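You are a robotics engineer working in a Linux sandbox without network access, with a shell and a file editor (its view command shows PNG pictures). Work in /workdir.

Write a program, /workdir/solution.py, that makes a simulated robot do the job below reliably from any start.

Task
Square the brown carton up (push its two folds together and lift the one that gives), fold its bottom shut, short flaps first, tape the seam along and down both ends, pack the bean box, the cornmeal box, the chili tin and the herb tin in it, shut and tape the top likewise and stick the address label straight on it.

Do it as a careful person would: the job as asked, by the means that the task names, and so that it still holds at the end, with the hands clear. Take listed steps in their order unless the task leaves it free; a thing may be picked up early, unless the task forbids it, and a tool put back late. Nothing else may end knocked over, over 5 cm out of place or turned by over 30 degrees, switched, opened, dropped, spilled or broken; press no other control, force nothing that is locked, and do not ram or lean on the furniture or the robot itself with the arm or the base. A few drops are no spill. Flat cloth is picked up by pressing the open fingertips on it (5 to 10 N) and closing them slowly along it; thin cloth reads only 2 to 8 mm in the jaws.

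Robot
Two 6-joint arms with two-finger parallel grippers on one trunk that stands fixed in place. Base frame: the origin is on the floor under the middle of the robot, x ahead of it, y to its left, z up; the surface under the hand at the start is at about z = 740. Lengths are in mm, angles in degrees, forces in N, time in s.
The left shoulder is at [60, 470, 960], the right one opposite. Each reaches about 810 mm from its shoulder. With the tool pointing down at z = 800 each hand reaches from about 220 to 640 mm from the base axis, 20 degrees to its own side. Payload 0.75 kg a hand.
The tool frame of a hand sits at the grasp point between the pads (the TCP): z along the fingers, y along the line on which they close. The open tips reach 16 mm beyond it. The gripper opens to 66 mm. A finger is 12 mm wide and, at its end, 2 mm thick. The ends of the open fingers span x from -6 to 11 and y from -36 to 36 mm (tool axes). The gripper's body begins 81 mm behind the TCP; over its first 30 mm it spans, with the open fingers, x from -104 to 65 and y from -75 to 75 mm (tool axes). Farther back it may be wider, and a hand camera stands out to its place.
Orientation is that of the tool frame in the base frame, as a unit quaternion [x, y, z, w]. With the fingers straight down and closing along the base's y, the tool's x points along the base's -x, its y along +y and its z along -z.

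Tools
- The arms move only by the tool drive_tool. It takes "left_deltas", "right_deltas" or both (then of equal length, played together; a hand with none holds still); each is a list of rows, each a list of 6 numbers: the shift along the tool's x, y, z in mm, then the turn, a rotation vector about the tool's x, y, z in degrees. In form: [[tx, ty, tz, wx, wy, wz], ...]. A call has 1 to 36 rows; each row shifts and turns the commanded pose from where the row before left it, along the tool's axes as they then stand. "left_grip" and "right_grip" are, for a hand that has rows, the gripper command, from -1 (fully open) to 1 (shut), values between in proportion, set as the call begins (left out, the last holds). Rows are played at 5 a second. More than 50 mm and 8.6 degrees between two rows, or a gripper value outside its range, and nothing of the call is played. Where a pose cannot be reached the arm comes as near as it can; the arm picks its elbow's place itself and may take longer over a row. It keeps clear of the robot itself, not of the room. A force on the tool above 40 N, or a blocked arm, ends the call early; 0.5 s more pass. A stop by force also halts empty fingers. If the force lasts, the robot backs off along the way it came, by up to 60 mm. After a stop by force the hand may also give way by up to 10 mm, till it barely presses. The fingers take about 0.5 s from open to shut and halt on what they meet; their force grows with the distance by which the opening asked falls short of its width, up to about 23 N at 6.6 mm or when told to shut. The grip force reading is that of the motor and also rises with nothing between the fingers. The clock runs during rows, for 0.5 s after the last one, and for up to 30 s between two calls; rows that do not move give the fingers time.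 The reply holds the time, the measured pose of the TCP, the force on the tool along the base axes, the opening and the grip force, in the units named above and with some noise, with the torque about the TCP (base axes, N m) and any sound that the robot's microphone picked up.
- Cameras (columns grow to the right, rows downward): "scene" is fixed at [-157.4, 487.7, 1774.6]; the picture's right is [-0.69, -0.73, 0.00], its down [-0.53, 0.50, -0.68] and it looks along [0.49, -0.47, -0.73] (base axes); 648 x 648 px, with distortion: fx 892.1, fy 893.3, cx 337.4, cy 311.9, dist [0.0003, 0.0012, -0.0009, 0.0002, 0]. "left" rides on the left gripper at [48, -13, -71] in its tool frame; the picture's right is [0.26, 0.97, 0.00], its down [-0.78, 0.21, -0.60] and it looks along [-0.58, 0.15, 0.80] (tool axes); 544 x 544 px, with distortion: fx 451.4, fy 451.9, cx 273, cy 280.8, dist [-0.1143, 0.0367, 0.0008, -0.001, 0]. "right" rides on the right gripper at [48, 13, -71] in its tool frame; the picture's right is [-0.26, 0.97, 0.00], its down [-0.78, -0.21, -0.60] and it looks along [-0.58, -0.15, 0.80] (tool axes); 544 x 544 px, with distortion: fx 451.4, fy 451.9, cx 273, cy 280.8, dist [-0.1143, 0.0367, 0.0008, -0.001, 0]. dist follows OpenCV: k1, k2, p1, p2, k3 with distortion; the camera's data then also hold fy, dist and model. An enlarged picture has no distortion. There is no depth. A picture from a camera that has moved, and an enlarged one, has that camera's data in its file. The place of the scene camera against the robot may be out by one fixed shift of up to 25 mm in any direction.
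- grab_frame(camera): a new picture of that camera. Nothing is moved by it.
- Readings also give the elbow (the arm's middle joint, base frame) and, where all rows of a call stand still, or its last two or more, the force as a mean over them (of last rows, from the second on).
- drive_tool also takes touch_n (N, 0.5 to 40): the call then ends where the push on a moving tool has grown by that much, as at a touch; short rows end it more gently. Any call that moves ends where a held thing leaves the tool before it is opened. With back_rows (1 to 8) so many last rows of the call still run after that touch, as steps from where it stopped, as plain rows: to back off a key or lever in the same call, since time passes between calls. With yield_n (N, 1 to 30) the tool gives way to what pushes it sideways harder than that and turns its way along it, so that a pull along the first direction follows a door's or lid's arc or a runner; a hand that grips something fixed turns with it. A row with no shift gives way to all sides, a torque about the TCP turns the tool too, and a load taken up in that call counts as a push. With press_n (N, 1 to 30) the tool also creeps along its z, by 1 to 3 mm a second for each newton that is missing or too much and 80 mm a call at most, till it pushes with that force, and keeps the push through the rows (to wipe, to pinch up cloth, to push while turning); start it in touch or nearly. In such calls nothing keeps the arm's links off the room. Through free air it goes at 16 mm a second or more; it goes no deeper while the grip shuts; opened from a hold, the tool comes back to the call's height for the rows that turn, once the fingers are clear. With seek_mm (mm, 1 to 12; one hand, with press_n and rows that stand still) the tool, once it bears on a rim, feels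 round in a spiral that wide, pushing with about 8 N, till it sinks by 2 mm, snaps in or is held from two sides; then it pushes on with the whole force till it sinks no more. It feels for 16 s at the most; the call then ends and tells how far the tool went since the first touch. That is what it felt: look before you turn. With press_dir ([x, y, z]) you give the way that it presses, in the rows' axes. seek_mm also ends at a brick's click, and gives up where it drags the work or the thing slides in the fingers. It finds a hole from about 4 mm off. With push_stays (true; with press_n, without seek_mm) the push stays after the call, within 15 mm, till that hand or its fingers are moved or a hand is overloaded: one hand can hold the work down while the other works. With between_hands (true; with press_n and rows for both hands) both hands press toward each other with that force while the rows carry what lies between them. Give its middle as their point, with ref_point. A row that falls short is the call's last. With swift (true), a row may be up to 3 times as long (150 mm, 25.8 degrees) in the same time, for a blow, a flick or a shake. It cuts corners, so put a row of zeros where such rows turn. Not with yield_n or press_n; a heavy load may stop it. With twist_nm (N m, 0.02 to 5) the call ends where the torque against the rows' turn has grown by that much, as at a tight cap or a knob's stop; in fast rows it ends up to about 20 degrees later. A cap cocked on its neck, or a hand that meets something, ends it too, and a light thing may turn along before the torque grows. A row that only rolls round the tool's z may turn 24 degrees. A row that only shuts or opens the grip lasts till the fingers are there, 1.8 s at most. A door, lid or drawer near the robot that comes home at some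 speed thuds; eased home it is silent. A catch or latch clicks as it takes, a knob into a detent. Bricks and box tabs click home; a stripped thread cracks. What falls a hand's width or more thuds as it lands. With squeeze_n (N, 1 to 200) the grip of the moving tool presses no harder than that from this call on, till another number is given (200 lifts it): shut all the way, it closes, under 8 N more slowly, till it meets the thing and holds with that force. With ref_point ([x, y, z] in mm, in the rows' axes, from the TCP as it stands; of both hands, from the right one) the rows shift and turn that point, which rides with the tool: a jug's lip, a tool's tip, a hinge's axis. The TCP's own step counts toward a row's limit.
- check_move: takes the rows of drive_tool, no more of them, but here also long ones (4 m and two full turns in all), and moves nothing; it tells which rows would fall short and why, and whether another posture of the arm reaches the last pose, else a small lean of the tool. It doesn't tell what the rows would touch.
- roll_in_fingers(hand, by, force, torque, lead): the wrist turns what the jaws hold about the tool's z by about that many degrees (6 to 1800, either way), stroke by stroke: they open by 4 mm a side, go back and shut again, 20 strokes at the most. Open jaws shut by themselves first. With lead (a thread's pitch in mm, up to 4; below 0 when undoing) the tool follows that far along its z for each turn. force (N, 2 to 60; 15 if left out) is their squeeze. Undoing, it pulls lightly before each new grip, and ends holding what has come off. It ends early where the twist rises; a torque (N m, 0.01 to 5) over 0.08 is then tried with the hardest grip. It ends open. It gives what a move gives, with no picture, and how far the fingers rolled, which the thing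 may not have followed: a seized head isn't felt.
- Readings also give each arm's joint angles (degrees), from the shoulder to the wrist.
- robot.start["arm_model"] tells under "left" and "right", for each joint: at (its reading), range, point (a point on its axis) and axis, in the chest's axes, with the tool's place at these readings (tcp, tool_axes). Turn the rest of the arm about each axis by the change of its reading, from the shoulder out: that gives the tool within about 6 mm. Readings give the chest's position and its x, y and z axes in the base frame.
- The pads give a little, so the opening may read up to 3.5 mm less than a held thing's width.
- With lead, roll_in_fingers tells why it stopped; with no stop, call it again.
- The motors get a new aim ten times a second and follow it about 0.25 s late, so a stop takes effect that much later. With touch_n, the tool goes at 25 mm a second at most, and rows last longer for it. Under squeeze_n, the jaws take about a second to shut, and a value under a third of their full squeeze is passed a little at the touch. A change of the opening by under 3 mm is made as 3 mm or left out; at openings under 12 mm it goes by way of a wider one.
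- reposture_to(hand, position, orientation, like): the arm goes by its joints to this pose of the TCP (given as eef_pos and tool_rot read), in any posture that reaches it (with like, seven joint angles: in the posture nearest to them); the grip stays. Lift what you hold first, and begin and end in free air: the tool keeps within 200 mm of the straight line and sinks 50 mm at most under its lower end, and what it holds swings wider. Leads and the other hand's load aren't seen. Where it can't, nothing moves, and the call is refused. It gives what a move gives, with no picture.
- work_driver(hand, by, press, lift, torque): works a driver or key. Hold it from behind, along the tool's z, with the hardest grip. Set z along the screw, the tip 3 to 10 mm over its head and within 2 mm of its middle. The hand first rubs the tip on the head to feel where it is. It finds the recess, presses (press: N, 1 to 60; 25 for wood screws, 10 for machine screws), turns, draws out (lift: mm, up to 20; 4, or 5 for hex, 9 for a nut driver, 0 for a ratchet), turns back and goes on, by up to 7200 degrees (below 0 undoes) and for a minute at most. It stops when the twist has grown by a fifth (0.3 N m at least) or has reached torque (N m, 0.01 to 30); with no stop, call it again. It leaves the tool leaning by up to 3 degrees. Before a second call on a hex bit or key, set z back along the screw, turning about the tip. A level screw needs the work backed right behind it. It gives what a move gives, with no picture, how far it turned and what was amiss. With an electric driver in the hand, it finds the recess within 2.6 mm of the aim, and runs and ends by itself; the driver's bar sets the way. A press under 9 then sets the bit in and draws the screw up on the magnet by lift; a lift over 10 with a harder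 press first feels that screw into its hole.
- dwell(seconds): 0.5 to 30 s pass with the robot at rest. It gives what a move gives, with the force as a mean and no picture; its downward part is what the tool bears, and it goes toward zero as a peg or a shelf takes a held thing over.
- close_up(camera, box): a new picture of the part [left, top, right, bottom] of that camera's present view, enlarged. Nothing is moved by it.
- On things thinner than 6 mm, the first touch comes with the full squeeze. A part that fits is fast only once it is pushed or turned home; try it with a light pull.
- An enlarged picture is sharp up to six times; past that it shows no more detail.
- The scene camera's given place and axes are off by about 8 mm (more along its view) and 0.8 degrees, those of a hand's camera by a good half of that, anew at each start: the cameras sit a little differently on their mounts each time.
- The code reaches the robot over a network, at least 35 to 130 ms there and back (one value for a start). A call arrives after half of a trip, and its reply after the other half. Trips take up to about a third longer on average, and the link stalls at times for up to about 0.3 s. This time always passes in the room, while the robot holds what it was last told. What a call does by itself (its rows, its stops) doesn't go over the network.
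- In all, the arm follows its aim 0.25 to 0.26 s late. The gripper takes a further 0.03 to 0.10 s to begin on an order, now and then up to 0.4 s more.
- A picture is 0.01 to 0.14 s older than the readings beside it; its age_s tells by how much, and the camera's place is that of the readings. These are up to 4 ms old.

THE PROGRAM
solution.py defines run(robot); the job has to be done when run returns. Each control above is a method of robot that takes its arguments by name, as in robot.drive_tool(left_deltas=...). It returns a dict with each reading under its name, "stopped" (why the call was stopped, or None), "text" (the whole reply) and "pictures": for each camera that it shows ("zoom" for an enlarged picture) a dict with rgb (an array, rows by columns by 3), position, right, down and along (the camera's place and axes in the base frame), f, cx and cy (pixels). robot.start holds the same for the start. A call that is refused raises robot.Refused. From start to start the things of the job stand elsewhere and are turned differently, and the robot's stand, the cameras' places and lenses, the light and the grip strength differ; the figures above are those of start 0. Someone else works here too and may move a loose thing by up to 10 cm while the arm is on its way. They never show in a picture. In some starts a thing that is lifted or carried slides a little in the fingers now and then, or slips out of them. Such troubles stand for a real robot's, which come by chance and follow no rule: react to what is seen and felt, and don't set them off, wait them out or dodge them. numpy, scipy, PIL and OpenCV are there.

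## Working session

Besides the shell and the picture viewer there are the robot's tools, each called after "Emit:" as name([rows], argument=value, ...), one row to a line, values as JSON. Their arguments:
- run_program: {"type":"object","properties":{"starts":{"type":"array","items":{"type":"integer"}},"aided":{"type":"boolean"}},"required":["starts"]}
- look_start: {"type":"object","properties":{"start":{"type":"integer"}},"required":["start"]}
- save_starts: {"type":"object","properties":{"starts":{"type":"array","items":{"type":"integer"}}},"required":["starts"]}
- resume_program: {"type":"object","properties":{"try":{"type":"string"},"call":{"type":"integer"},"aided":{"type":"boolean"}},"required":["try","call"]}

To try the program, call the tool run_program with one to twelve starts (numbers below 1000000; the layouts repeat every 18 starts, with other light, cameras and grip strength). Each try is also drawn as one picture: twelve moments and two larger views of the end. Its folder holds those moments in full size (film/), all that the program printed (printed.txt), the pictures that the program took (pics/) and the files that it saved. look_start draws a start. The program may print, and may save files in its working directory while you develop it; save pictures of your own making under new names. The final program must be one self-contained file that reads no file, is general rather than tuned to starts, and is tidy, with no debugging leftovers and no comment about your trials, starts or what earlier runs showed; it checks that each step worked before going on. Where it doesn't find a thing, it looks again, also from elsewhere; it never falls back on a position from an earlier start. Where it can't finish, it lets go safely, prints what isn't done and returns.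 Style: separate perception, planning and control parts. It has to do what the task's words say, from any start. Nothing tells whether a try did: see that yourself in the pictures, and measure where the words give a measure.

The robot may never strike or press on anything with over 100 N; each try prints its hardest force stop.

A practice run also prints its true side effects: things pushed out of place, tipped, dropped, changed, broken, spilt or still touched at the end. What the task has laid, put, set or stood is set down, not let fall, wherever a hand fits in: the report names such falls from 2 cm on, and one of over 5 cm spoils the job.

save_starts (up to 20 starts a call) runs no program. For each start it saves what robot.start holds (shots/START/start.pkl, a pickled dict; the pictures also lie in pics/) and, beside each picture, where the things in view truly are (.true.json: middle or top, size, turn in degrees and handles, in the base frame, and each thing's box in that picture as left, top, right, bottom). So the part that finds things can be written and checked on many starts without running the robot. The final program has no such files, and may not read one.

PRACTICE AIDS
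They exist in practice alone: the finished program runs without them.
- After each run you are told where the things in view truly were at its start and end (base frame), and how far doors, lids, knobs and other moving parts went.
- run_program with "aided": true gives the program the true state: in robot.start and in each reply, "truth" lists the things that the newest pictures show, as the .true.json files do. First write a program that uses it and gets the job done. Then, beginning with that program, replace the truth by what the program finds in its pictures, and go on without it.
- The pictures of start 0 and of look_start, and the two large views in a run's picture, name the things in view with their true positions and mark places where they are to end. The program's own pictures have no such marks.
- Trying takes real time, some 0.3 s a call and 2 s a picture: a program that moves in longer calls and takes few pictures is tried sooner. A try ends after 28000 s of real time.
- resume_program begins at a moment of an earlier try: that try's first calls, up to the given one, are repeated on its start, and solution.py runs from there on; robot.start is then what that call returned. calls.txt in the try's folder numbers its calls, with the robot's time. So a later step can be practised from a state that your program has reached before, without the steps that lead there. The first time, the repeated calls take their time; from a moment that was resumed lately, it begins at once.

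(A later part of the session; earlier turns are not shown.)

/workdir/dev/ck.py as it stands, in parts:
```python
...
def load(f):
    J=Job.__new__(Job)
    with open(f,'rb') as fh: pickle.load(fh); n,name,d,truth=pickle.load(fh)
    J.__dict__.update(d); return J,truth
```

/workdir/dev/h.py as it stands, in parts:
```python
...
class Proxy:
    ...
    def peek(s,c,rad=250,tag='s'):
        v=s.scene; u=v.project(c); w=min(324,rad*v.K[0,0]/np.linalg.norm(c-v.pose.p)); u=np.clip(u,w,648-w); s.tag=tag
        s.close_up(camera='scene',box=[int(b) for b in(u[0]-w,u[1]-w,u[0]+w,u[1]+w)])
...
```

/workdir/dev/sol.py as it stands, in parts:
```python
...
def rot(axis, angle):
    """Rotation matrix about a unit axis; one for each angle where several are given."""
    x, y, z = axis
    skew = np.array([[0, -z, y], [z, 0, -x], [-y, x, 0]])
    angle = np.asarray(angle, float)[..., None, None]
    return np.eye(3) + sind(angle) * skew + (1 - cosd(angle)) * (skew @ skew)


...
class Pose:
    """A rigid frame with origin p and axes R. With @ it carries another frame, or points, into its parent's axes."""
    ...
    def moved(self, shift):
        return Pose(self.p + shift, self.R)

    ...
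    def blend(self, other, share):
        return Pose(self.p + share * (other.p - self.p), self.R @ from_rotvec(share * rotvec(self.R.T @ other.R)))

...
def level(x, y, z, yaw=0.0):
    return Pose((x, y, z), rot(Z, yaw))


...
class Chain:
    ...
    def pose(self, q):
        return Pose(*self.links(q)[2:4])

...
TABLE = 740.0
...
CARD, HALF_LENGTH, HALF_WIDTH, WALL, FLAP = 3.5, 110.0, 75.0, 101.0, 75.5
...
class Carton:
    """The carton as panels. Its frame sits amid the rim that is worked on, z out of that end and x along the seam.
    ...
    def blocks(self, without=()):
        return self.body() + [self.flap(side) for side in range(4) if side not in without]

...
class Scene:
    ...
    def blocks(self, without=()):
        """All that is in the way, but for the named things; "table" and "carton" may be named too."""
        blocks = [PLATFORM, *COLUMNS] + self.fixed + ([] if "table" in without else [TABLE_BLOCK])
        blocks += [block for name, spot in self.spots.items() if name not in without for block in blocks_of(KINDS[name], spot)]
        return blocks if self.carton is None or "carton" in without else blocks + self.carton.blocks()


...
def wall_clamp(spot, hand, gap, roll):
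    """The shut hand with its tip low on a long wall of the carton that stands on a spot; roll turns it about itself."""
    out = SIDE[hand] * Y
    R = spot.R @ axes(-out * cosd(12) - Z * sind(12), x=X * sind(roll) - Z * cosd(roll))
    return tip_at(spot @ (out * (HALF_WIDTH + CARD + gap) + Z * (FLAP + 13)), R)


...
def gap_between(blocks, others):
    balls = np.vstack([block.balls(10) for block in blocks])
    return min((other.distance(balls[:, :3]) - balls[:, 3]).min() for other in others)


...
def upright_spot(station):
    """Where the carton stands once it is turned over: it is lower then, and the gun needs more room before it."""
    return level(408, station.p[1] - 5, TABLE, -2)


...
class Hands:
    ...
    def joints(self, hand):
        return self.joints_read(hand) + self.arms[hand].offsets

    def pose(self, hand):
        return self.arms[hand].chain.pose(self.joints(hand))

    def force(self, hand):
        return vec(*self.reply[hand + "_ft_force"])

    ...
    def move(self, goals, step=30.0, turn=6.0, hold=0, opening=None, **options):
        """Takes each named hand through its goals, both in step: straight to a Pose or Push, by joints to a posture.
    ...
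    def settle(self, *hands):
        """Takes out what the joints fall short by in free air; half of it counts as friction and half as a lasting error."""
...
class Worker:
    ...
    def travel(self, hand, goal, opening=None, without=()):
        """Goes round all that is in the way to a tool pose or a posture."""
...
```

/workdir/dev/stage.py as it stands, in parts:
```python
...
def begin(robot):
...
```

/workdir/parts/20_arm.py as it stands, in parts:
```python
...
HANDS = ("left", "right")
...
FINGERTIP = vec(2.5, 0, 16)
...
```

```bash
cd /workdir && cat dev/rep.py; sed -n '/before 08flip/,$p' runs/101_start10/log.txt | head -20 | cut -c1-200; sed -n 305,325p runs/101_start10/calls.txt | cut -c1-200; ./py dev/rep.py 101_start10 309 324 left | cut -c1-200;  ./py dev/rep.py 101_start10 309 324 right | cut -c1-200
```

```text
"""rep.py run first last: readings of calls"""
import sys,pickle,glob,numpy as np
np.set_printoptions(precision=1,suppress=True,linewidth=200)
def replies(run):
    f=open(glob.glob(f'/workdir/runs/{run}*/replies.pkl')[0],'rb'); out={}
    while True:
        try: n,r=pickle.load(f); out[n]=r
        except EOFError: return out
if __name__=='__main__':
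    R=replies(sys.argv[1]); hs=sys.argv[4:] or ['left','right']
    for n in range(int(sys.argv[2]),int(sys.argv[3])+1):
        r=R.get(n)
        if r and 'left_eef_pos' in r: print(n,r['time'],*[f"{h[0]} {np.round(r[h+'_eef_pos']).astype(int)} F{np.round(r[h+'_ft_force']).astype(int)} op {r[h+'_opening']} g {r[h+'_grip_force']}" for h in hs],r.get('heard') or '',(r.get('stopped') or '')[:80])
== CK 309 before 08flip t=555.1
   fit [ 405.4 -157.4   -2.    94.8    5.7  -12.4   -4.5  -15.2] +- [3.3 1.1 0.4 2.4 1.4 1.  2.5 1.2] 0.38
   fit [ 419.  -155.6   -2.   100.1   14.7  -11.1  -10.4  -18. ] +- [1.3 0.9 0.4 0.8 4.7 0.9 1.7 1. ] 0.32
   fit [ 429.4 -157.4   -2.9   93.7    4.5  -12.1   -0.3  -15.8] +- [0.6 0.7 0.4 0.6 1.6 0.7 0.9 0.7] 0.37
   fit [ 435.8 -157.2   -3.    89.2    5.2  -11.5   -5.   -16.1] +- [0.5 0.6 0.4 0.5 1.7 0.7 0.7 0.7] 0.4
   fit [ 436.3 -157.4   -2.8   89.     5.7  -11.6   -5.4  -15.9] +- [0.4 0.5 0.4 0.5 1.6 0.6 0.7 0.6] 0.41
  RETRY 336 the carton is not to be made out ['flip:2074', 'sight_carton:1830']
   carton [455.0, -85.0, 854.0] -93.0 93 in [495.0, -164.0, 850.0] kb=90 kt=-1 kw=92 fb=90 ft=1 lb=90 lt=0 lw=88 rb=90 rt=0 rw=88
   est [ 408.  -160.   842.8] yaw -2.0 corner 92.6 [0. 0. 0. 0.]
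   fit [ 419.8 -157.    -1.8  100.1   14.1  -13.4   -2.1  -16.3] +- [1.1 0.7 0.4 0.8 6.5 0.9 2.  0.9] 0.46
   fit [ 429.7 -158.4   -1.9   92.5   12.   -13.4   -0.4  -14.5] +- [ 1.2  0.7  0.5  1.  12.   0.9  1.1  0.8] 0.39
   fit [ 429.5 -158.1   -2.6   93.3    7.4  -13.4   -0.3  -15. ] +- [1.  0.6 0.4 0.8 1.3 0.8 1.  0.6] 0.41
   fit [ 436.7 -158.2   -3.    89.     6.7  -13.1   -5.9  -15.2] +- [0.5 0.6 0.4 0.6 1.6 0.8 0.8 0.6] 0.4
   fit [ 437.2 -158.2   -2.    88.3    6.9  -13.1   -6.6  -14.9] +- [0.5 0.5 0.4 0.5 1.6 0.8 0.8 0.7] 0.42
  RETRY 349 the carton is not to be made out ['recover:1667', 'sight_carton:1830']
   carton [455.0, -85.0, 854.0] -93.0 93 in [495.0, -164.0, 850.0] kb=90 kt=-1 kw=92 fb=90 ft=1 lb=90 lt=0 lw=88 rb=90 rt=0 rw=88
   est [ 408.  -160.   842.8] yaw -2.0 corner 92.6 [0. 0. 0. 0.]
   fit [ 415.3 -156.4   -2.1  103.     9.6  -13.1   -1.2  -17.7] +- [1.3 0.9 0.5 0.8 1.4 1.1 1.3 1. ] 0.49
   fit [ 420.  -157.2   -1.5   99.5   16.   -13.6   -6.   -16.2] +- [1.1 0.7 0.4 0.8 3.3 0.9 2.5 0.9] 0.33
   fit [ 433.9 -158.2   -2.9   90.6    5.9  -13.2   -3.8  -15.2] +- [1.  0.6 0.4 0.8 1.4 0.8 1.  0.6] 0.39
305 549.6 s grab_frame
306 553.9 s drive_tool
307 554.0 s grab_frame
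308 554.0 s close_up
309 555.1 s dwell
310 562.3 s drive_tool
311 570.2 s drive_tool
312 571.4 s drive_tool
313 572.5 s drive_tool
314 573.5 s drive_tool
315 574.5 s drive_tool
316 575.4 s drive_tool
317 576.4 s drive_tool
318 578.2 s drive_tool
319 586.0 s drive_tool
320 587.4 s drive_tool
321 588.8 s drive_tool
322 590.5 s drive_tool
323 591.9 s drive_tool
324 593.2 s drive_tool
325 594.9 s drive_tool
309 555.1 l [ 259   67 1079] F[ 1 -2  1] op 65.9 g 0.0  
310 562.3 l [378  -3 830] F[1 0 2] op 0.0 g 0.3  
311 570.2 l [378  -2 827] F[0 0 1] op 0.0 g 0.0  
312 571.4 l [378  -2 827] F[-1  0  2] op 0.0 g 0.1  
313 572.5 l [376 -36 832] F[-2  3  2] op 0.0 g 0.0  
314 573.5 l [378 -38 828] F[-3  3  1] op 0.0 g 0.1  
315 574.5 l [377 -36 826] F[ 2 -1  1] op 0.0 g 0.1  
316 575.4 l [376 -35 824] F[-1  0 -1] op 0.0 g 0.0  
317 576.4 l [377 -37 827] F[ 0  0 -2] op 0.0 g 0.0  
318 578.2 l [388 -50 831] F[-4 12  5] op 0.3 g 0.4  
319 586.0 l [425 -61 908] F[-2 10  1] op 0.0 g 0.1  
320 587.4 l [428 -63 890] F[-3  9  1] op 0.0 g 0.0  
321 588.8 l [428 -65 850] F[-5 10  5] op 0.3 g 1.2  
322 590.5 l [429 -65 833] F[-2  6  4] op 0.3 g 0.6  
323 591.9 l [413 -36 823] F[ 4 -3 -4] op 0.0 g 0.1  
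324 593.2 l [416  -5 933] F[ 4 -3 -1] op 0.0 g 0.1  
309 555.1 r [ 165 -226 1035] F[1 3 1] op 65.9 g 0.1  
310 562.3 r [ 165 -226 1034] F[1 1 1] op 65.9 g 0.0  
311 570.2 r [ 375 -308  920] F[-3  0  1] op 0.0 g 26.2  
312 571.4 r [ 372 -289  830] F[-2  0  2] op 0.0 g 25.5  
313 572.5 r [ 373 -257  830] F[-2  0  2] op 0.0 g 25.8  
314 573.5 r [ 376 -255  830] F[-1 -1  2] op 0.0 g 25.4  
315 574.5 r [ 372 -256  828] F[0 0 1] op 0.0 g 25.7  
316 575.4 r [ 373 -255  829] F[-1 -1 -1] op 0.0 g 25.5  
317 576.4 r [ 373 -255  829] F[-1  0 -1] op 0.0 g 25.6  
318 578.2 r [ 382 -246  830] F[ -4 -10   3] op 0.0 g 25.2  
319 586.0 r [ 417 -257  912] F[-3 -6  1] op 0.0 g 25.9  
320 587.4 r [ 423 -259  893] F[-4 -5  1] op 0.0 g 25.6  
321 588.8 r [ 423 -260  848] F[-3 -7  3] op 0.0 g 25.7  
322 590.5 r [ 424 -261  832] F[-2 -4  4] op 0.0 g 25.4  
323 591.9 r [ 415 -289  829] F[ 3  0 -2] op 0.0 g 25.7  
324 593.2 r [ 414 -319  942] F[ 1  1 -2] op 0.0 g 25.4  
```

View /workdir/runs/101_start10/film.png

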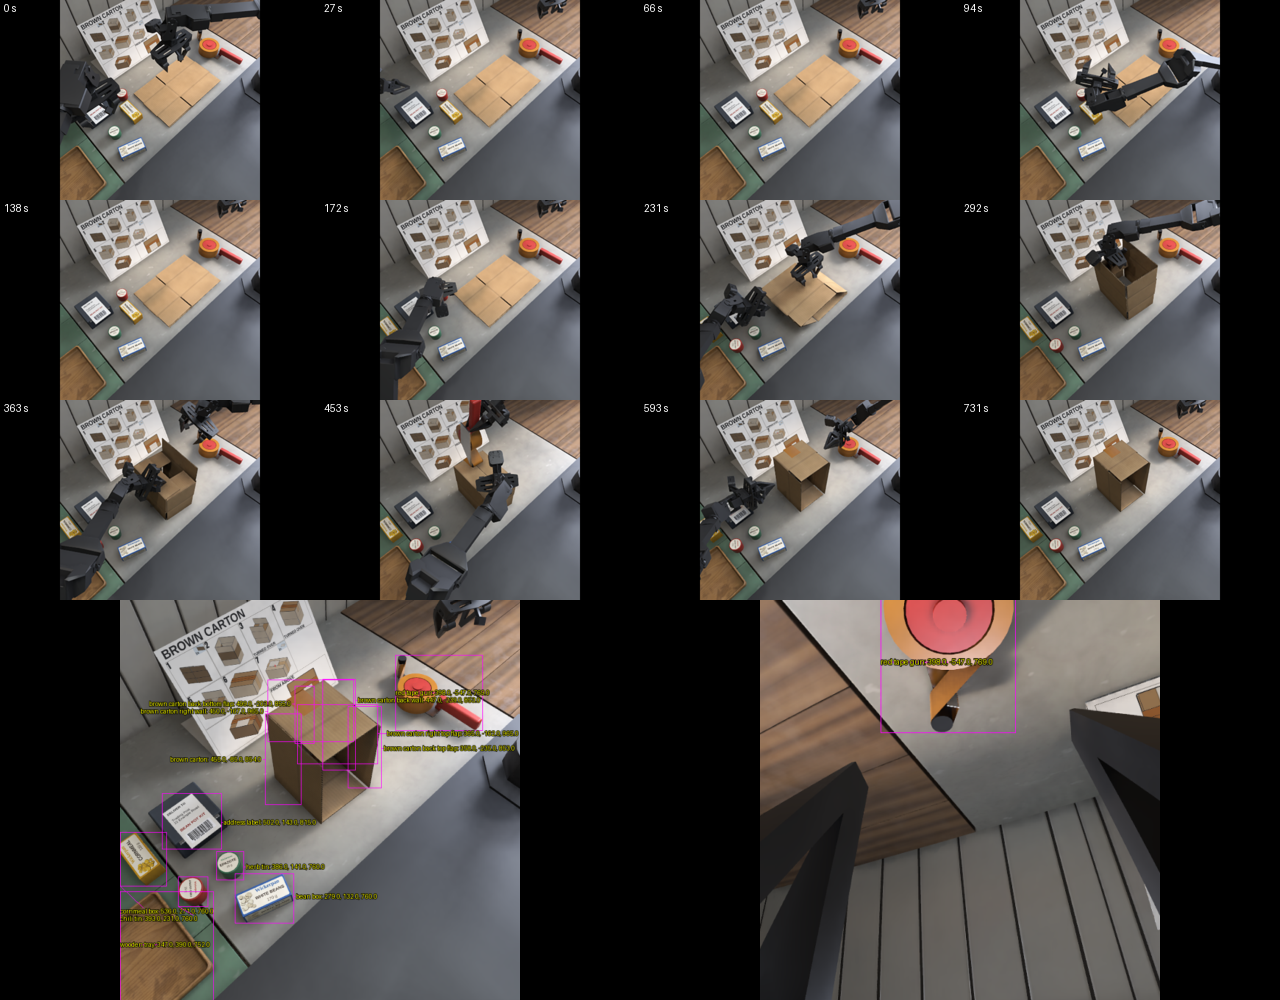

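```bash
cd /workdir && cat runs/101_start10/printed.txt | tail -12 | cut -c1-400; for s in 1 3 5 7 8 11 13; do n=$(ls runs/101_start$s | grep 08flip | cut -c4-7 | sed 's/^0*//'); echo "-- $s"; ./py dev/rep.py 101_start$s/ $((n+4)) $((n+18)) | grep -E "F\[[ -]*[0-9]+ +-?([5-9]|1[0-9]) " | cut -c1-150; done
```

```text
-- 1
-- 3
-- 5
-- 7
-- 8
-- 11
-- 13Traceback (most recent call last):
  File "/workdir/dev/rep.py", line 10, in <module>
    R=replies(sys.argv[1]); hs=sys.argv[4:] or ['left','right']
  File "/workdir/dev/rep.py", line 5, in replies
    f=open(glob.glob(f'/workdir/runs/{run}*/replies.pkl')[0],'rb'); out={}
           ~~~~~~~~~~~~~~~~~~~~~~~~~~~~~~~~~~~~~~~~~~~~~~^^^
IndexError: list index out of range
Traceback (most recent call last):
  File "/workdir/dev/rep.py", line 10, in <module>
    R=replies(sys.argv[1]); hs=sys.argv[4:] or ['left','right']
  File "/workdir/dev/rep.py", line 5, in replies
    f=open(glob.glob(f'/workdir/runs/{run}*/replies.pkl')[0],'rb'); out={}
           ~~~~~~~~~~~~~~~~~~~~~~~~~~~~~~~~~~~~~~~~~~~~~~^^^
IndexError: list index out of range
Traceback (most recent call last):
  File "/workdir/dev/rep.py", line 10, in <module>
    R=replies(sys.argv[1]); hs=sys.argv[4:] or ['left','right']
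  File "/workdir/dev/rep.py", line 5, in replies
    f=open(glob.glob(f'/workdir/runs/{run}*/replies.pkl')[0],'rb'); out={}
           ~~~~~~~~~~~~~~~~~~~~~~~~~~~~~~~~~~~~~~~~~~~~~~^^^
IndexError: list index out of range
Traceback (most recent call last):
  File "/workdir/dev/rep.py", line 10, in <module>
    R=replies(sys.argv[1]); hs=sys.argv[4:] or ['left','right']
  File "/workdir/dev/rep.py", line 5, in replies
    f=open(glob.glob(f'/workdir/runs/{run}*/replies.pkl')[0],'rb'); out={}
           ~~~~~~~~~~~~~~~~~~~~~~~~~~~~~~~~~~~~~~~~~~~~~~^^^
IndexError: list index out of range
Traceback (most recent call last):
  File "/workdir/dev/rep.py", line 10, in <module>
    R=replies(sys.argv[1]); hs=sys.argv[4:] or ['left','right']
  File "/workdir/dev/rep.py", line 5, in replies
    f=open(glob.glob(f'/workdir/runs/{run}*/replies.pkl')[0],'rb'); out={}
           ~~~~~~~~~~~~~~~~~~~~~~~~~~~~~~~~~~~~~~~~~~~~~~^^^
IndexError: list index out of range
Traceback (most recent call last):
  File "/workdir/dev/rep.py", line 10, in <module>
    R=replies(sys.argv[1]); hs=sys.argv[4:] or ['left','right']
  File "/workdir/dev/rep.py", line 5, in replies
    f=open(glob.glob(f'/workdir/runs/{run}*/replies.pkl')[0],'rb'); out={}
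           ~~~~~~~~~~~~~~~~~~~~~~~~~~~~~~~~~~~~~~~~~~~~~~^^^
IndexError: list index out of range
Traceback (most recent call last):
  File "/workdir/dev/rep.py", line 10, in <module>
    R=replies(sys.argv[1]); hs=sys.argv[4:] or ['left','right']
  File "/workdir/dev/rep.py", line 5, in replies
    f=open(glob.glob(f'/workdir/runs/{run}*/replies.pkl')[0],'rb'); out={}
           ~~~~~~~~~~~~~~~~~~~~~~~~~~~~~~~~~~~~~~~~~~~~~~^^^
IndexError: list index out of range
```

```bash
cd /workdir && cat parts/45_finding.py | sed -n 95,183p; cat parts/57_choices.py | sed -n 1,75p
```

```text
        total += np.mean(mask * view.open[2::4, 2::4] * (2 * np.minimum(1.5 * view.tint(tint)[2::4, 2::4], 1) - 1))
    return total


def climb(views, tint, model, starts, spread):
    """Steps a model's values for as long as its likeness to the views grows; the first of the starts is expected."""
    def merit(values):
        return likeness(views, tint, model(values)) - 6e-4 * np.sum(np.abs(values - vec(*starts[0])) / spread)

    best, values = max(((merit(start), vec(*start)) for start in starts), key=lambda pair: pair[0])
    for size in (1, 0.5, 0.25):
        for _ in range(8):
            trials = [values + sign * size * step for step in np.diag(spread) for sign in (-1, 1)]
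            merits = [merit(trial) for trial in trials]
            if max(merits) < best + 1e-4:
                break
            best, values = max(merits), trials[np.argmax(merits)]
    return values


def fit_outline(views, tint, model, guess, spread, reaches=(20, 14, 9, 6, 5, 5)):
    """Bends a model's outline onto the edges of a tint.

    model gives the solids for some values; these start from guess and are known to about spread.
    Gives the values, how uncertain they remain, and the share of the outline that lies on an edge.
    """
    guess, spread = vec(*guess), vec(*spread)
    values = guess.copy()
    for reach in reaches:
        solids = model(values)
        nudged = [np.vstack(model(values + 0.01 * change)) for change in np.diag(spread)]
        slopes, misses = [], []
        for view in views:
            mix, places, normals = outline(view, solids)
            misses.append(edge_offsets(view, tint, places, normals, reach))
            slopes.append(np.stack([np.sum((view.project(mix @ c) - places) * normals, 1) / 0.01 for c in nudged], 1))
        slopes, misses = np.vstack(slopes), np.concatenate(misses)
        found, step, scale = np.isfinite(misses), np.zeros(len(values)), reach / 4
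        misses = np.nan_to_num(misses)
        for _ in range(4):
            weights = found / (1 + ((misses - slopes @ step) / scale) ** 2) / (12 * scale ** 2)
            normal = slopes.T @ (weights[:, None] * slopes) + np.eye(len(values))
            step = np.linalg.solve(normal, slopes.T @ (weights * misses) + (guess - values) / spread)
        values += step * spread
    agreeing = np.sum(found & (np.abs(misses - slopes @ step) < 4)) / max(len(misses), 30)
    return values, spread * np.sqrt(np.diag(np.linalg.inv(normal))), agreeing


def find_carton(views, build, starts, spread):
    """The values for which build gives the carton that the views show; None if its outline does not agree."""
    def model(values):
        return build(values).solids()

    values, _, agreeing = fit_outline(views, "brown", model, climb(views, "brown", model, starts, spread), spread)
    return values if agreeing > 0.6 else None


def align(view, carton):
    """The carton shifted a little, so that its outline lies on that in one view."""
    def build(shift):
        return Carton(carton.pose.moved(shift), carton.corner, carton.upper, carton.lower)

    return build(fit_outline([view], "brown", lambda shift: build(shift).solids(), (0, 0, 0), (5, 5, 3), (12, 8, 5))[0])


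def tape_contrast(view, stretch):
    """How much the middle of a stretch differs from the card on both sides, in hue or by glare; nan if it is not in view."""
    bands = np.array([[stretch @ vec(0, middle + y, z) for y in range(-5, 6) for z in range(-3, 4)]
                      for middle in (-38, -12, 12, 38)])
    if not view.sees(bands).all() or stretch.x @ unit(view.pose.p - stretch.p) < 0.15:
        return np.nan
    pixels = view.project(bands)
    red, green, blue = (np.log(np.median(view.sample(view.rgb[..., k], pixels), 1) + 8) for k in range(3))
    warmth, light = (np.sort(value[1:3] - value[[0, 3]]) for value in (red - blue, green))
    return max(warmth[0], -warmth[1], light[0] - 0.1)


def find_leaflet(points):
    """A block round the upright sheet that most of the high marks beyond the things lie on."""
    high = points[(points[:, 2] > TABLE + 15) & (points[:, 0] > 560) & (points[:, 0] < 950)]
    trios = high[np.random.default_rng(0).integers(len(high), size=(300, 3))]
    normals = unit(np.cross(trios[:, 1] - trios[:, 0], trios[:, 2] - trios[:, 0]))
    near = np.abs(normals @ high.T - np.sum(normals * trios[:, 0], 1)[:, None]) < 3
    sheet = high[near[np.argmax(near.sum(1) * (np.abs(normals[:, 0]) > 0.5))]]
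    back = np.linalg.svd(sheet - sheet.mean(0), full_matrices=False)[2][2]
    back *= np.sign(back[0])
    frame = Pose(sheet.mean(0), axes(Z - back * back[2], x=back))
    local = frame.inv() @ sheet
    return Box(frame, local.min(0) - (0, 45, 120), local.max(0) + (120, 45, 30))
# ======================================================================================================================
# Planning: where the work is done
# ======================================================================================================================

Sites = namedtuple("Sites", "flat tube station")


def gap_between(blocks, others):
    balls = np.vstack([block.balls(10) for block in blocks])
    return min((other.distance(balls[:, :3]) - balls[:, 3]).min() for other in others)


def rate_squaring(spaces, flat, tube):
    """How well the carton can be opened from one spot and bent over and picked up at another."""
    lying = Carton.lying(tube, 90)
    runs = (("left", [fold_stop(flat, 2), fold_stop(flat, 45), fold_stop(tube, 88)]),
            ("right", [fold_hook(flat, 2), fold_hook(flat, 45), fold_hook(tube, 88), top_drag(tube, 90), top_drag(tube, 135)]),
            ("right", [(lying.pose @ flap_pinch(lying)).ahead(-back).moved(-Y * 7) for back in (0, 40)]))
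    shapes = Carton.lying(flat, 2).blocks() + Carton.lying(tube, 135).blocks()
    return min(gap_between(shapes, spaces["left"].blocks), *(spaces[hand].rate(poses) for hand, poses in runs))


def upright_spot(station):
    """Where the carton stands once it is turned over: it is lower then, and the gun needs more room before it."""
    return level(408, station.p[1] - 5, TABLE, -2)


def rate_station(spaces, spot):
    """How well the standing carton can be shut, taped and turned over on a spot."""
    upright = upright_spot(spot)
    top, bottom = Carton.standing(upright, 90, (0,) * 4, True), Carton.standing(spot, 90, (0,) * 4, False)
    turn = (spot, 12, 90), (spot, 0, 90), (spot.moved(Z * 110), 0, 180), (upright, 0, 270), (upright, 12, 270)
    runs = [(hand, [wall_clamp(place, hand, gap, roll) for place, gap, roll in turn]) for hand in HANDS]
    for carton in (top, bottom):
        runs += [("left", [straddle(carton, -55, 0)]), ("left", [flap_push(carton, LEFT, angle, 0) for angle in (0, 40, 85)]),
                 ("right", [flap_push(carton, RIGHT, angle, 0) for angle in (0, 40, 85)]),
                 ("right", [gun_at(carton, *place).pose for place in ((FAR, 140, -48), (FAR, 140, 40), (TOP, -110, 15))])]
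    return min(gap_between(top.body(), spaces["left"].blocks), *(spaces[hand].rate(poses) for hand, poses in runs))


def choose_sites(spaces, found):
    """The spots for the flat carton, the lying tube and the standing carton that leave the arms most room."""
    def merit(flat, tube):
        effort = 0 if flat is found else 6 + norm(flat.p - level(395, -120, TABLE).p) / 30 + abs(flat.yaw) / 5
        return min(rate_squaring(spaces, flat, tube), 12) - effort - abs(tube.p[1] + 200) / 20

    flats = [level(x, y, TABLE, yaw) for x in (385, 400, 415) for y in (-200, -175, -150, -120, -90) for yaw in (0, -8)]
    pairs = [(flat, flat.moved(flat.y * (y - flat.p[1]))) for flat in flats + [found] * int(-13 < found.yaw < 6)
             for y in (-180, -200, -220) if y < flat.p[1] + 5]
    stations = [level(x, y, TABLE, yaw) for x in (380, 390) for y in (-145, -155, -165) for yaw in (-8, -2)]
    station = max(stations, key=lambda spot: min(rate_station(spaces, spot), 15) - abs(spot.p[1] + 155) / 20)
    return Sites(*max(pairs, key=lambda pair: merit(*pair)), station)


def working_room(sites, found):
    """Blocks on the table that have to be free of goods."""
    room = [Box(found.blend(sites.flat, share), (-140, -275, 0), (140, 125, 50)) for share in np.linspace(0, 1, 4)]
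    room += [Box(sites.flat, (-40, 0, 0), (40, HALF_LENGTH + 130, 50)), Box(sites.tube, (-140, -150, 0), (140, HALF_LENGTH + 65, 50))]
    return room + [Box(sites.station, (-160, -125, 0), (180, 125, 50)), Box(sites.station, (-55, 0, 0), (75, HALF_WIDTH + 135, 50)),
                   Box(upright_spot(sites.station), (-125, 0, 0), (0, HALF_WIDTH + 160, 50))]


def free_places(scene, name, room):
    """Spots on the bare table where a box or tin stands clear of the room and of all else, the nearest first."""
    kind, now = GOODS[name], scene.spots[name]
    length, width = kind.blocks[0][1][:2]
    rim = rectangle(length, width, GOODS_HEIGHT / 2)[::10]
    spots = [level(x, y, TABLE, yaw) for x, y in scene.bare[scene.bare.sum(1) % 20 == 0]
             for yaw in (range(0, 180, 30) if kind.period else [0])]
    points = np.array([spot @ rim for spot in spots])
    free = cKDTree(scene.bare).query(points[..., :2])[0].max(1) < 7.5
    free &= points[..., 0].min(1) > 255
    for blocks, margin in ((room, 2), (scene.blocks((name, "table", "flat carton")), 32)):
        for block in blocks:
            free &= block.distance(points).min(1) > margin
```

```bash
cd /workdir && sed -i "s#f=open(glob.glob(f'/workdir/runs/{run}\*/replies.pkl')\[0\],'rb')#f=open(sorted(glob.glob(f'/workdir/runs/{run}*/replies.pkl'),key=len)[0],'rb')#" dev/rep.py && for s in 1 3 5 7 8 11 13; do n=$(ls runs/101_start$s | grep 08flip | cut -c4-7 | sed 's/^0*//'); echo "-- $s"; ./py dev/rep.py 101_start$s $((n+4)) $((n+18)) | grep -E "F\[[ -]*[0-9]+ +-?([5-9]|1[0-9]) " | sed 's/op [0-9.]* g [0-9.]*//g' | cut -c1-150; done; ./py - <<'E'
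import pickle,glob
from sol import *
np.set_printoptions(precision=0,suppress=True)
for s in (1,3,5,7,8,10,11,13):
    f=glob.glob(f'/workdir/runs/101_start{s}/ck_*08flip.pkl')[0]
    fh=open(f,'rb'); pickle.load(fh); n,name,d,tr=pickle.load(fh)
    b=d['scene'].fixed[0]; K=d['scene'].carton
    first,last=level(*K.pose.p[:2],TABLE,K.pose.yaw),upright_spot(d['sites'].station)
    gaps=[]
    for turn in range(0,181,15):
        sp=first.blend(last,turn/180).moved(Z*min(110,150-abs(turn-90)))
        ax=sp@Pose(Z*(FLAP+13),rot(Y,turn))@Pose(-Z*(FLAP+13))
        C=Carton(ax@Pose(Z*(WALL+FLAP)),90,(90,)*4,(0,)*4)
        gaps.append(gap_between(C.blocks(),[b]))
    print(s,K.pose.p,last.p,np.array(gaps), [ (k,v.get('centre')) for k,v in tr.items() if 'leaf' in k or 'sheet' in k])
E
```

```text
-- 1
342 611.0 l [380 -59 835] F[-4 11  4]  r [ 362 -236  835] F[-3 -8  4]   
343 618.8 l [411 -66 909] F[-3  8  1]  r [ 397 -246  911] F[-4 -5  1]   
344 620.2 l [414 -67 891] F[-2  7  1]  r [ 401 -246  893] F[-2 -4  0]   
345 621.5 l [412 -68 846] F[-3  7  2]  r [ 401 -247  849] F[-3 -2  1]   
346 623.3 l [413 -70 835] F[-4  8  3]  r [ 402 -248  832] F[-3 -5  1]   
355 635.0 l [408 -95 950] F[-5  5 -1]  r [ 450 -198 1069] F[ 1  0 -2]   
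-- 3
367 680.8 l [382 -51 833] F[-4 11  3]  r [ 357 -236  834] F[-3 -9  4]   
368 688.8 l [423 -62 909] F[-3  9  1]  r [ 403 -248  914] F[-3 -5  1]   
369 690.2 l [426 -63 890] F[-4  8  1]  r [ 409 -251  893] F[-3 -4  1]   
370 691.7 l [428 -64 847] F[-3  7  2]  r [ 409 -252  849] F[-3 -4  2]   
371 693.5 l [427 -64 829] F[-3  6  2]  r [ 410 -252  832] F[-3 -4  1]   
-- 5
773 1274.6 l [395 -61 838] F[-5 12  6]  r [ 373 -254  828] F[-3 -9  4]   
774 1282.5 l [432 -59 917] F[-2  7  2]  r [ 410 -255  908] F[-3 -4  0]   
775 1283.9 l [435 -60 896] F[-4  9  2]  r [ 416 -255  889] F[-2 -5  0]   
776 1285.3 l [436 -61 853] F[-4  6  2]  r [ 414 -255  844] F[-3 -4  2]   
777 1287.1 l [438 -62 839] F[-3  9  4]  r [ 415 -256  826] F[-2 -5  2]   
-- 7
424 776.7 l [376 -52 832] F[-3 11  4]  r [ 364 -233  835] F[-4 -9  4]   
425 784.8 l [411 -68 908] F[-3  9  0]  r [ 403 -250  911] F[-3 -4  1]   
426 786.2 l [412 -71 889] F[-4  9  0]  r [ 409 -253  892] F[-3 -4  1]   
427 787.7 l [410 -71 844] F[-4  9  2]  r [ 409 -253  848] F[-3 -6  2]   
428 789.6 l [411 -72 828] F[-2  8  1]  r [ 410 -253  832] F[-3 -4  4]   
-- 8
611 904.8 l [387 -64 841] F[-5 13  4]  r [ 369 -253  845] F[ -4 -10   4]   
612 912.7 l [423 -65 918] F[-1  9  1]  r [ 403 -256  921] F[-2 -5  0]   
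613 914.0 l [425 -66 897] F[-4  9  1]  r [ 409 -256  903] F[-2 -5  1]   
614 915.4 l [426 -67 854] F[-3  6  2]  r [ 412 -258  860] F[-2 -4  1]   
615 917.2 l [426 -67 839] F[-4  8  2]  r [ 412 -257  843] F[-3 -5  1]   
-- 11
333 596.3 l [381 -57 831] F[-4 13  4]  r [ 375 -248  833] F[-3 -8  2]   
334 604.4 l [420 -64 908] F[-2  8  2]  r [ 412 -256  914] F[-3 -6  1]   
335 605.8 l [423 -67 888] F[-3  9  2]  r [ 417 -258  895] F[-2 -5  1]   
336 607.1 l [422 -66 844] F[-4  6  2]  r [ 417 -258  850] F[-2 -4  2]   
337 608.9 l [421 -66 826] F[-4  8  2]  r [ 418 -258  834] F[-3 -4  4]   
-- 13
590 1157.6 l [411 -21 848] F[-5 14  5]  r [ 356 -216  826] F[ -4 -12   6]   
591 1165.5 l [447 -37 923] F[-3  8  0]  r [ 402 -235  901] F[-2 -5  1]   
592 1166.9 l [451 -40 904] F[-3  8  1]  r [ 407 -237  884] F[-2 -5  2]   
593 1168.3 l [452 -40 860] F[-3  7  2]  r [ 406 -238  838] F[-2 -3  2]   
594 1170.1 l [454 -41 844] F[-5  9  3]  r [ 406 -238  824] F[-3 -6  4]   
1 [ 377. -149.  916.] [ 408. -160.  740.] [147. 160. 182. 171. 164. 163. 168. 182. 204. 176. 151. 134. 124.] [('leaflet', [727.0, -189.0, 873.0])]
3 [ 364. -144.  916.] [ 408. -160.  740.] [160. 172. 193. 182. 174. 172. 176. 189. 209. 181. 155. 138. 127.] [('leaflet', [757.0, -233.0, 873.0])]
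5 [ 371. -157.  916.] [ 408. -160.  740.] [193. 206. 227. 216. 208. 206. 211. 224. 245. 216. 190. 173. 162.] [('leaflet', [781.0, -322.0, 873.0])]
7 [ 373. -140.  916.] [ 408. -160.  740.] [190. 203. 225. 214. 206. 205. 210. 224. 245. 217. 192. 175. 164.] [('leaflet', [784.0, -273.0, 873.0])]
8 [ 370. -155.  916.] [ 408. -160.  740.] [214. 227. 248. 238. 230. 228. 232. 246. 267. 239. 213. 195. 184.] []
10 [ 375. -144.  916.] [ 408. -160.  740.] [145. 158. 179. 168. 161. 159. 164. 178. 200. 171. 145. 128. 118.] [('leaflet', [731.0, -222.0, 873.0])]
11 [ 373. -149.  916.] [ 408. -160.  740.] [150. 163. 183. 172. 165. 163. 168. 182. 202. 174. 148. 131. 121.] [('leaflet', [731.0, -172.0, 873.0])]
13 [ 367. -127.  916.] [ 408. -150.  740.] [150. 163. 184. 173. 165. 162. 167. 180. 201. 172. 146. 128. 117.] [('leaflet', [731.0, -122.0, 873.0])]
```

```bash
cd /workdir && cat > dev/exp.py <<'E'
from tp import *
def roll_true(P,c):
    P.peek(c,260); T=P.fresh
    pts={k[13:]:vec(*v['centre']) for k,v in T.items() if k.startswith('brown carton ') and 'centre' in v}
    t=T.get('brown carton',{}); a=vec(*t['centre']); b=vec(*T['brown carton inside']['top']) if 'brown carton inside' in T else a
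    w=[(k,(p-a).round()[[0,2]]) for k,p in pts.items() if k in('front bottom flap','back bottom flap','front top flap','back top flap')]
    return a,t.get('tilt'),w[:2]
def run(robot):
    P,J,first=begin(robot); P.quiet=True
    H,carton=J.hands,J.scene.carton
    first, last = level(*carton.pose.p[:2], TABLE, carton.pose.yaw), upright_spot(J.sites.station)
    def clamp(spot, rise, gap, roll): return {hand: wall_clamp(spot.moved(Z * rise), hand, gap, roll) for hand in HANDS}
    def show(t): log(t,*roll_true(P,vec(400,-150,900)),'tips',*[(H.pose(h)@FINGERTIP).round() for h in HANDS],'F',H.force('left').round(),H.force('right').round())
    for hand, pose in clamp(first, 0, 45, 90).items(): J.travel(hand, pose, 0)
    H.move(clamp(first, 0, 12, 90), step=15); H.settle(*HANDS); show('pre')
    H.move(clamp(first, 0, -8, 90), step=5, hold=2); show('clamped')
    way = [clamp(first, 60, -8, 90)]
    way += [clamp(first.blend(last, turn / 180), min(110, 150 - abs(turn - 90)), -8, 90 + turn) for turn in range(15, 181, 15)]
    for k,w in enumerate(way):
        H.move(w,step=15); show(k*15)
    log(H.joints('left'),H.joints('right'))
E
cat parts/20_arm.py | sed -n 1,40p
```

```text
# ======================================================================================================================
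# Models: the arms
# ======================================================================================================================

HANDS = ("left", "right")
SIDE = {"left": 1, "right": -1}
OTHER = {"left": "right", "right": "left"}
JOINT_RANGE = np.array([[-175, 175], [-104, 70], [2, 178], [-175, 175], [-105, 126], [-175, 175]], float)
FULL_OPENING, GRASP_OPENING = 66.0, 62.0
FINGERTIP = vec(2.5, 0, 16)
FINGER_SLOPE = 0.293


class Chain:
    """Kinematics of one arm. Joint angles are the six that move, from the shoulder to the wrist."""

    UPPER, FORE, TOOL, CRANK = 305.9, 300.0, 200.0, 11.3
    # So many of the balls that cover the arm lie so near its shoulder that only the other arm can meet them.
    SHOULDER_BALLS = 2

    def __init__(self, hand):
        self.sense = -SIDE[hand]
        self.shoulder = vec(60, 470 * SIDE[hand], 960)

    def links(self, q):
        """Elbow, wrist, tool point, tool axes and joint axes, for one posture or an array of them."""
        q = np.moveaxis(np.asarray(q, float), -1, 0)
        base = rot(Z, self.sense * q[0])
        fore = base @ rot(Y, q[1] + q[2] - 90)
        bent = fore @ rot(X, self.sense * q[3]) @ rot(Y, q[4])
        tool = bent @ rot(X, self.sense * q[5]) @ rot(Y, 90)
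        elbow = self.shoulder + (base @ rot(Y, q[1] + self.CRANK))[..., 2] * self.UPPER
        wrist = elbow + fore[..., 0] * self.FORE
        spins = [self.sense * base[..., 2], base[..., 1], base[..., 1],
                 self.sense * fore[..., 0], bent[..., 1], self.sense * bent[..., 0]]
        return elbow, wrist, wrist + tool[..., 2] * self.TOOL, tool, spins

    def pose(self, q):
        return Pose(*self.links(q)[2:4])
```

Emit:
resume_program(try="101_start10", call=309, aided=true)

```text
start 10: the program ran to its end; ended at 592 s after 34 calls; force stops 0; side effects: parcel is still touched; parcel back is still touched; picture: runs/102_start10/film.png
truly, at the start (base frame, mm): brown carton middle [372.0, -158.0, 742.0], turned -90.0 degrees; bean box middle [279.0, 132.0, 760.0], turned -108.0 degrees; brown carton inside top [327.0, -158.0, 818.0], turned -90.0 degrees; cornmeal box middle [417.0, 28.0, 760.0], turned 0.0 degrees; chili tin middle [519.0, -1.0, 760.0], turned 60.0 degrees; herb tin middle [386.0, 141.0, 760.0], turned -108.0 degrees; address label middle [502.0, 143.0, 815.0], turned -90.0 degrees; brown carton left bottom flap middle [287.0, -122.0, 748.0], turned to 0.0 degrees (shut 90.0, open 0.0); brown carton left wall middle [372.0, -122.0, 748.0], turned to 2.0 degrees (shut 90.0, open 0.0); brown carton front bottom flap middle [283.0, -158.0, 742.0], turned to 0.0 degrees (shut 90.0, open 0.0); brown carton left top flap middle [457.0, -122.0, 748.0], turned to 0.0 degrees (shut 90.0, open 0.0); brown carton front top flap middle [461.0, -158.0, 742.0], turned to 0.0 degrees (shut 90.0, open 0.0); brown carton back bottom flap middle [283.0, -307.0, 751.0], turned to 0.0 degrees (shut 90.0, open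 0.0); brown carton back wall middle [372.0, -307.0, 751.0], turned to 178.0 degrees (shut 90.0, open 0.0); brown carton back top flap middle [461.0, -307.0, 751.0], turned to 0.0 degrees (shut 90.0, open 0.0); label feeder middle [528.0, 142.0, 777.0], turned -90.0 degrees
truly, at the end (base frame, mm): brown carton middle [436.0, -82.0, 855.0], turned -4.0 degrees; bean box middle [279.0, 132.0, 760.0], turned -108.0 degrees; brown carton inside top [449.0, -160.0, 815.0], turned -4.0 degrees; cornmeal box middle [536.0, 271.0, 760.0], turned 0.0 degrees; chili tin middle [393.0, 231.0, 760.0], turned 151.0 degrees; herb tin middle [386.0, 141.0, 760.0], turned -108.0 degrees; address label middle [502.0, 143.0, 815.0], turned -90.0 degrees; brown carton back wall middle [430.0, -236.0, 858.0], turned to 92.5 degrees (shut 90.0, open 0.0); brown carton back top flap middle [392.0, -232.0, 938.0], turned to -0.7 degrees (shut 90.0, open 0.0); brown carton front top flap middle [398.0, -79.0, 935.0], turned to 0.9 degrees (shut 90.0, open 0.0); brown carton back bottom flap middle [454.0, -199.0, 812.0], turned to 90.3 degrees (shut 90.0, open 0.0); brown carton front bottom flap middle [455.0, -122.0, 809.0], turned to 90.3 degrees (shut 90.0, open 0.0); brown carton right bottom flap middle [519.0, -167.0, 846.0], turned to 90.0 degrees (shut 90.0, open 0.0); brown carton right wall middle [534.0, -167.0, 904.0], turned to 87.5 degrees (shut 90.0, open 0.0); brown carton left bottom flap middle [387.0, -154.0, 783.0], turned to 90.0 degrees (shut 90.0, open 0.0); brown carton right top flap middle [497.0, -163.0, 981.0], turned to 0.0 degrees (shut 90.0, open 0.0)
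truly, parts that move: brown carton left bottom flap turns from 90 (shut) to 0 (open) degrees: 0 at the start, 0 to 139.9 on the way, 90 at the end; brown carton left wall turns from 90 (shut) to 0 (open) degrees: 2 at the start, 2 to 135 on the way, 87.5 at the end; brown carton front bottom flap turns from 90 (shut) to 0 (open) degrees: 0 at the start, 0 to 90.4 on the way, 90.3 at the end; brown carton left top flap turns from 90 (shut) to 0 (open) degrees: 0 at the start, 0 to 0 on the way, -0 at the end; brown carton front top flap turns from 90 (shut) to 0 (open) degrees: 0 at the start, -1.6 to 7.8 on the way, 0.9 at the end; brown carton back bottom flap turns from 90 (shut) to 0 (open) degrees: 0 at the start, -1.2 to 90.4 on the way, 90.3 at the end; brown carton back wall turns from 90 (shut) to 0 (open) degrees: 178 at the start, 45 to 178 on the way, 92.5 at the end; brown carton back top flap turns from 90 (shut) to 0 (open) degrees: 0 at the start, -0.7 to 3.7 on the way, -0.7 at the end
```

```bash
cd /workdir; sed 's/array//g' runs/102_start10/log.txt | cut -c1-260
```

```text
resumed (np.float64(0.0), '/workdir/runs/101_start10/ck_0309_08flip.pkl')
pre [386. -68. 866.] 90 [('back top flap', ([-17., -88.])), ('front top flap', ([  0., -88.]))] tips [380. -54. 828.] [ 370. -235.  828.] F [-3.  3.  2.] [ 1. -1.  1.]
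clamped [395. -68. 866.] 90 [('back top flap', ([-19., -88.])), ('front top flap', ([  0., -88.]))] tips [391. -68. 829.] [ 377. -224.  828.] F [-5. 12.  4.] [-3. -9.  4.]
0 [394. -64. 914.] 86 [('back top flap', ([-21., -79.])), ('front top flap', ([  0., -89.]))] tips [389. -65. 876.] [ 374. -222.  885.] F [ 3.  4. -4.] [ 3. -6. -3.]
15 [388. -65. 928.] 87 [('back top flap', ([  1., -78.])), ('front top flap', ([ 22., -85.]))] tips [393. -67. 892.] [ 378. -224.  900.] F [ 1.  6. -3.] [-1. -5. -3.]
30 [383. -65. 940.] 87 [('back top flap', ([ 22., -72.])), ('front top flap', ([ 44., -77.]))] tips [398. -67. 906.] [ 380. -225.  915.] F [ 1.  6. -2.] [-2. -5. -3.]
45 [379. -67. 907.] 87 [('back top flap', ([61., 45.])), ('front top flap', ([78., 43.]))] tips [403. -68. 921.] [ 383. -226.  930.] F [ 0.  5. -3.] [-1. -4. -3.]
60 [421. -73. 898.] 87 [('front top flap', ([-20.,  87.])), ('back top flap', ([-30.,  96.]))] tips [405. -68. 927.] [ 385. -227.  937.] F [ 2.  5. -3.] [-1. -5. -2.]
75 [430. -75. 908.] 88 [('front top flap', ([-40.,  79.])), ('back top flap', ([-49.,  86.]))] tips [407. -70. 932.] [ 389. -229.  938.] F [-2.  9.  0.] [-4. -6.  1.]
90 [438. -76. 915.] 90 [('back top flap', ([-66.,  74.])), ('front top flap', ([-55.,  69.]))] tips [412. -71. 934.] [ 392. -230.  937.] F [-3. 10.  1.] [-4. -6.  1.]
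105 [432. -76. 910.] 90 [('back top flap', ([-49.,  82.])), ('front top flap', ([-39.,  80.]))] tips [414. -73. 935.] [ 395. -231.  936.] F [-2.  9.  1.] [-4. -5.  0.]
120 [438. -78. 912.] 89 [('front top flap', ([-52.,  72.])), ('back top flap', ([-62.,  77.]))] tips [416. -74. 935.] [ 398. -233.  937.] F [-2. 10.  0.] [-5. -6.  1.]
135 [437. -79. 905.] 90 [('back top flap', ([-55.,  80.])), ('front top flap', ([-46.,  75.]))] tips [419. -75. 930.] [ 402. -234.  932.] F [-3. 10.  1.] [-4. -6.  0.]
150 [436. -79. 888.] 90 [('back top flap', ([-49.,  82.])), ('front top flap', ([-41.,  79.]))] tips [421. -77. 917.] [ 405. -234.  918.] F [-3.  9.  2.] [-4. -5.  2.]
165 [432. -80. 871.] 90 [('back top flap', ([-39.,  85.])), ('front top flap', ([-33.,  82.]))] tips [422. -78. 902.] [ 407. -236.  903.] F [-3.  8.  2.] [-4. -4.  1.]
180 [436. -82. 855.] 90 [('back top flap', ([-44.,  83.])), ('front top flap', ([-38.,  80.]))] tips [425. -80. 887.] [ 409. -237.  888.] F [-2.  8.  1.] [-3. -4.  2.]
[ 42.6  48.1  79.6 108.1  49.6 -39.5] [  3.7  28.5 122.3  89.7  76.3 -59.8]
```

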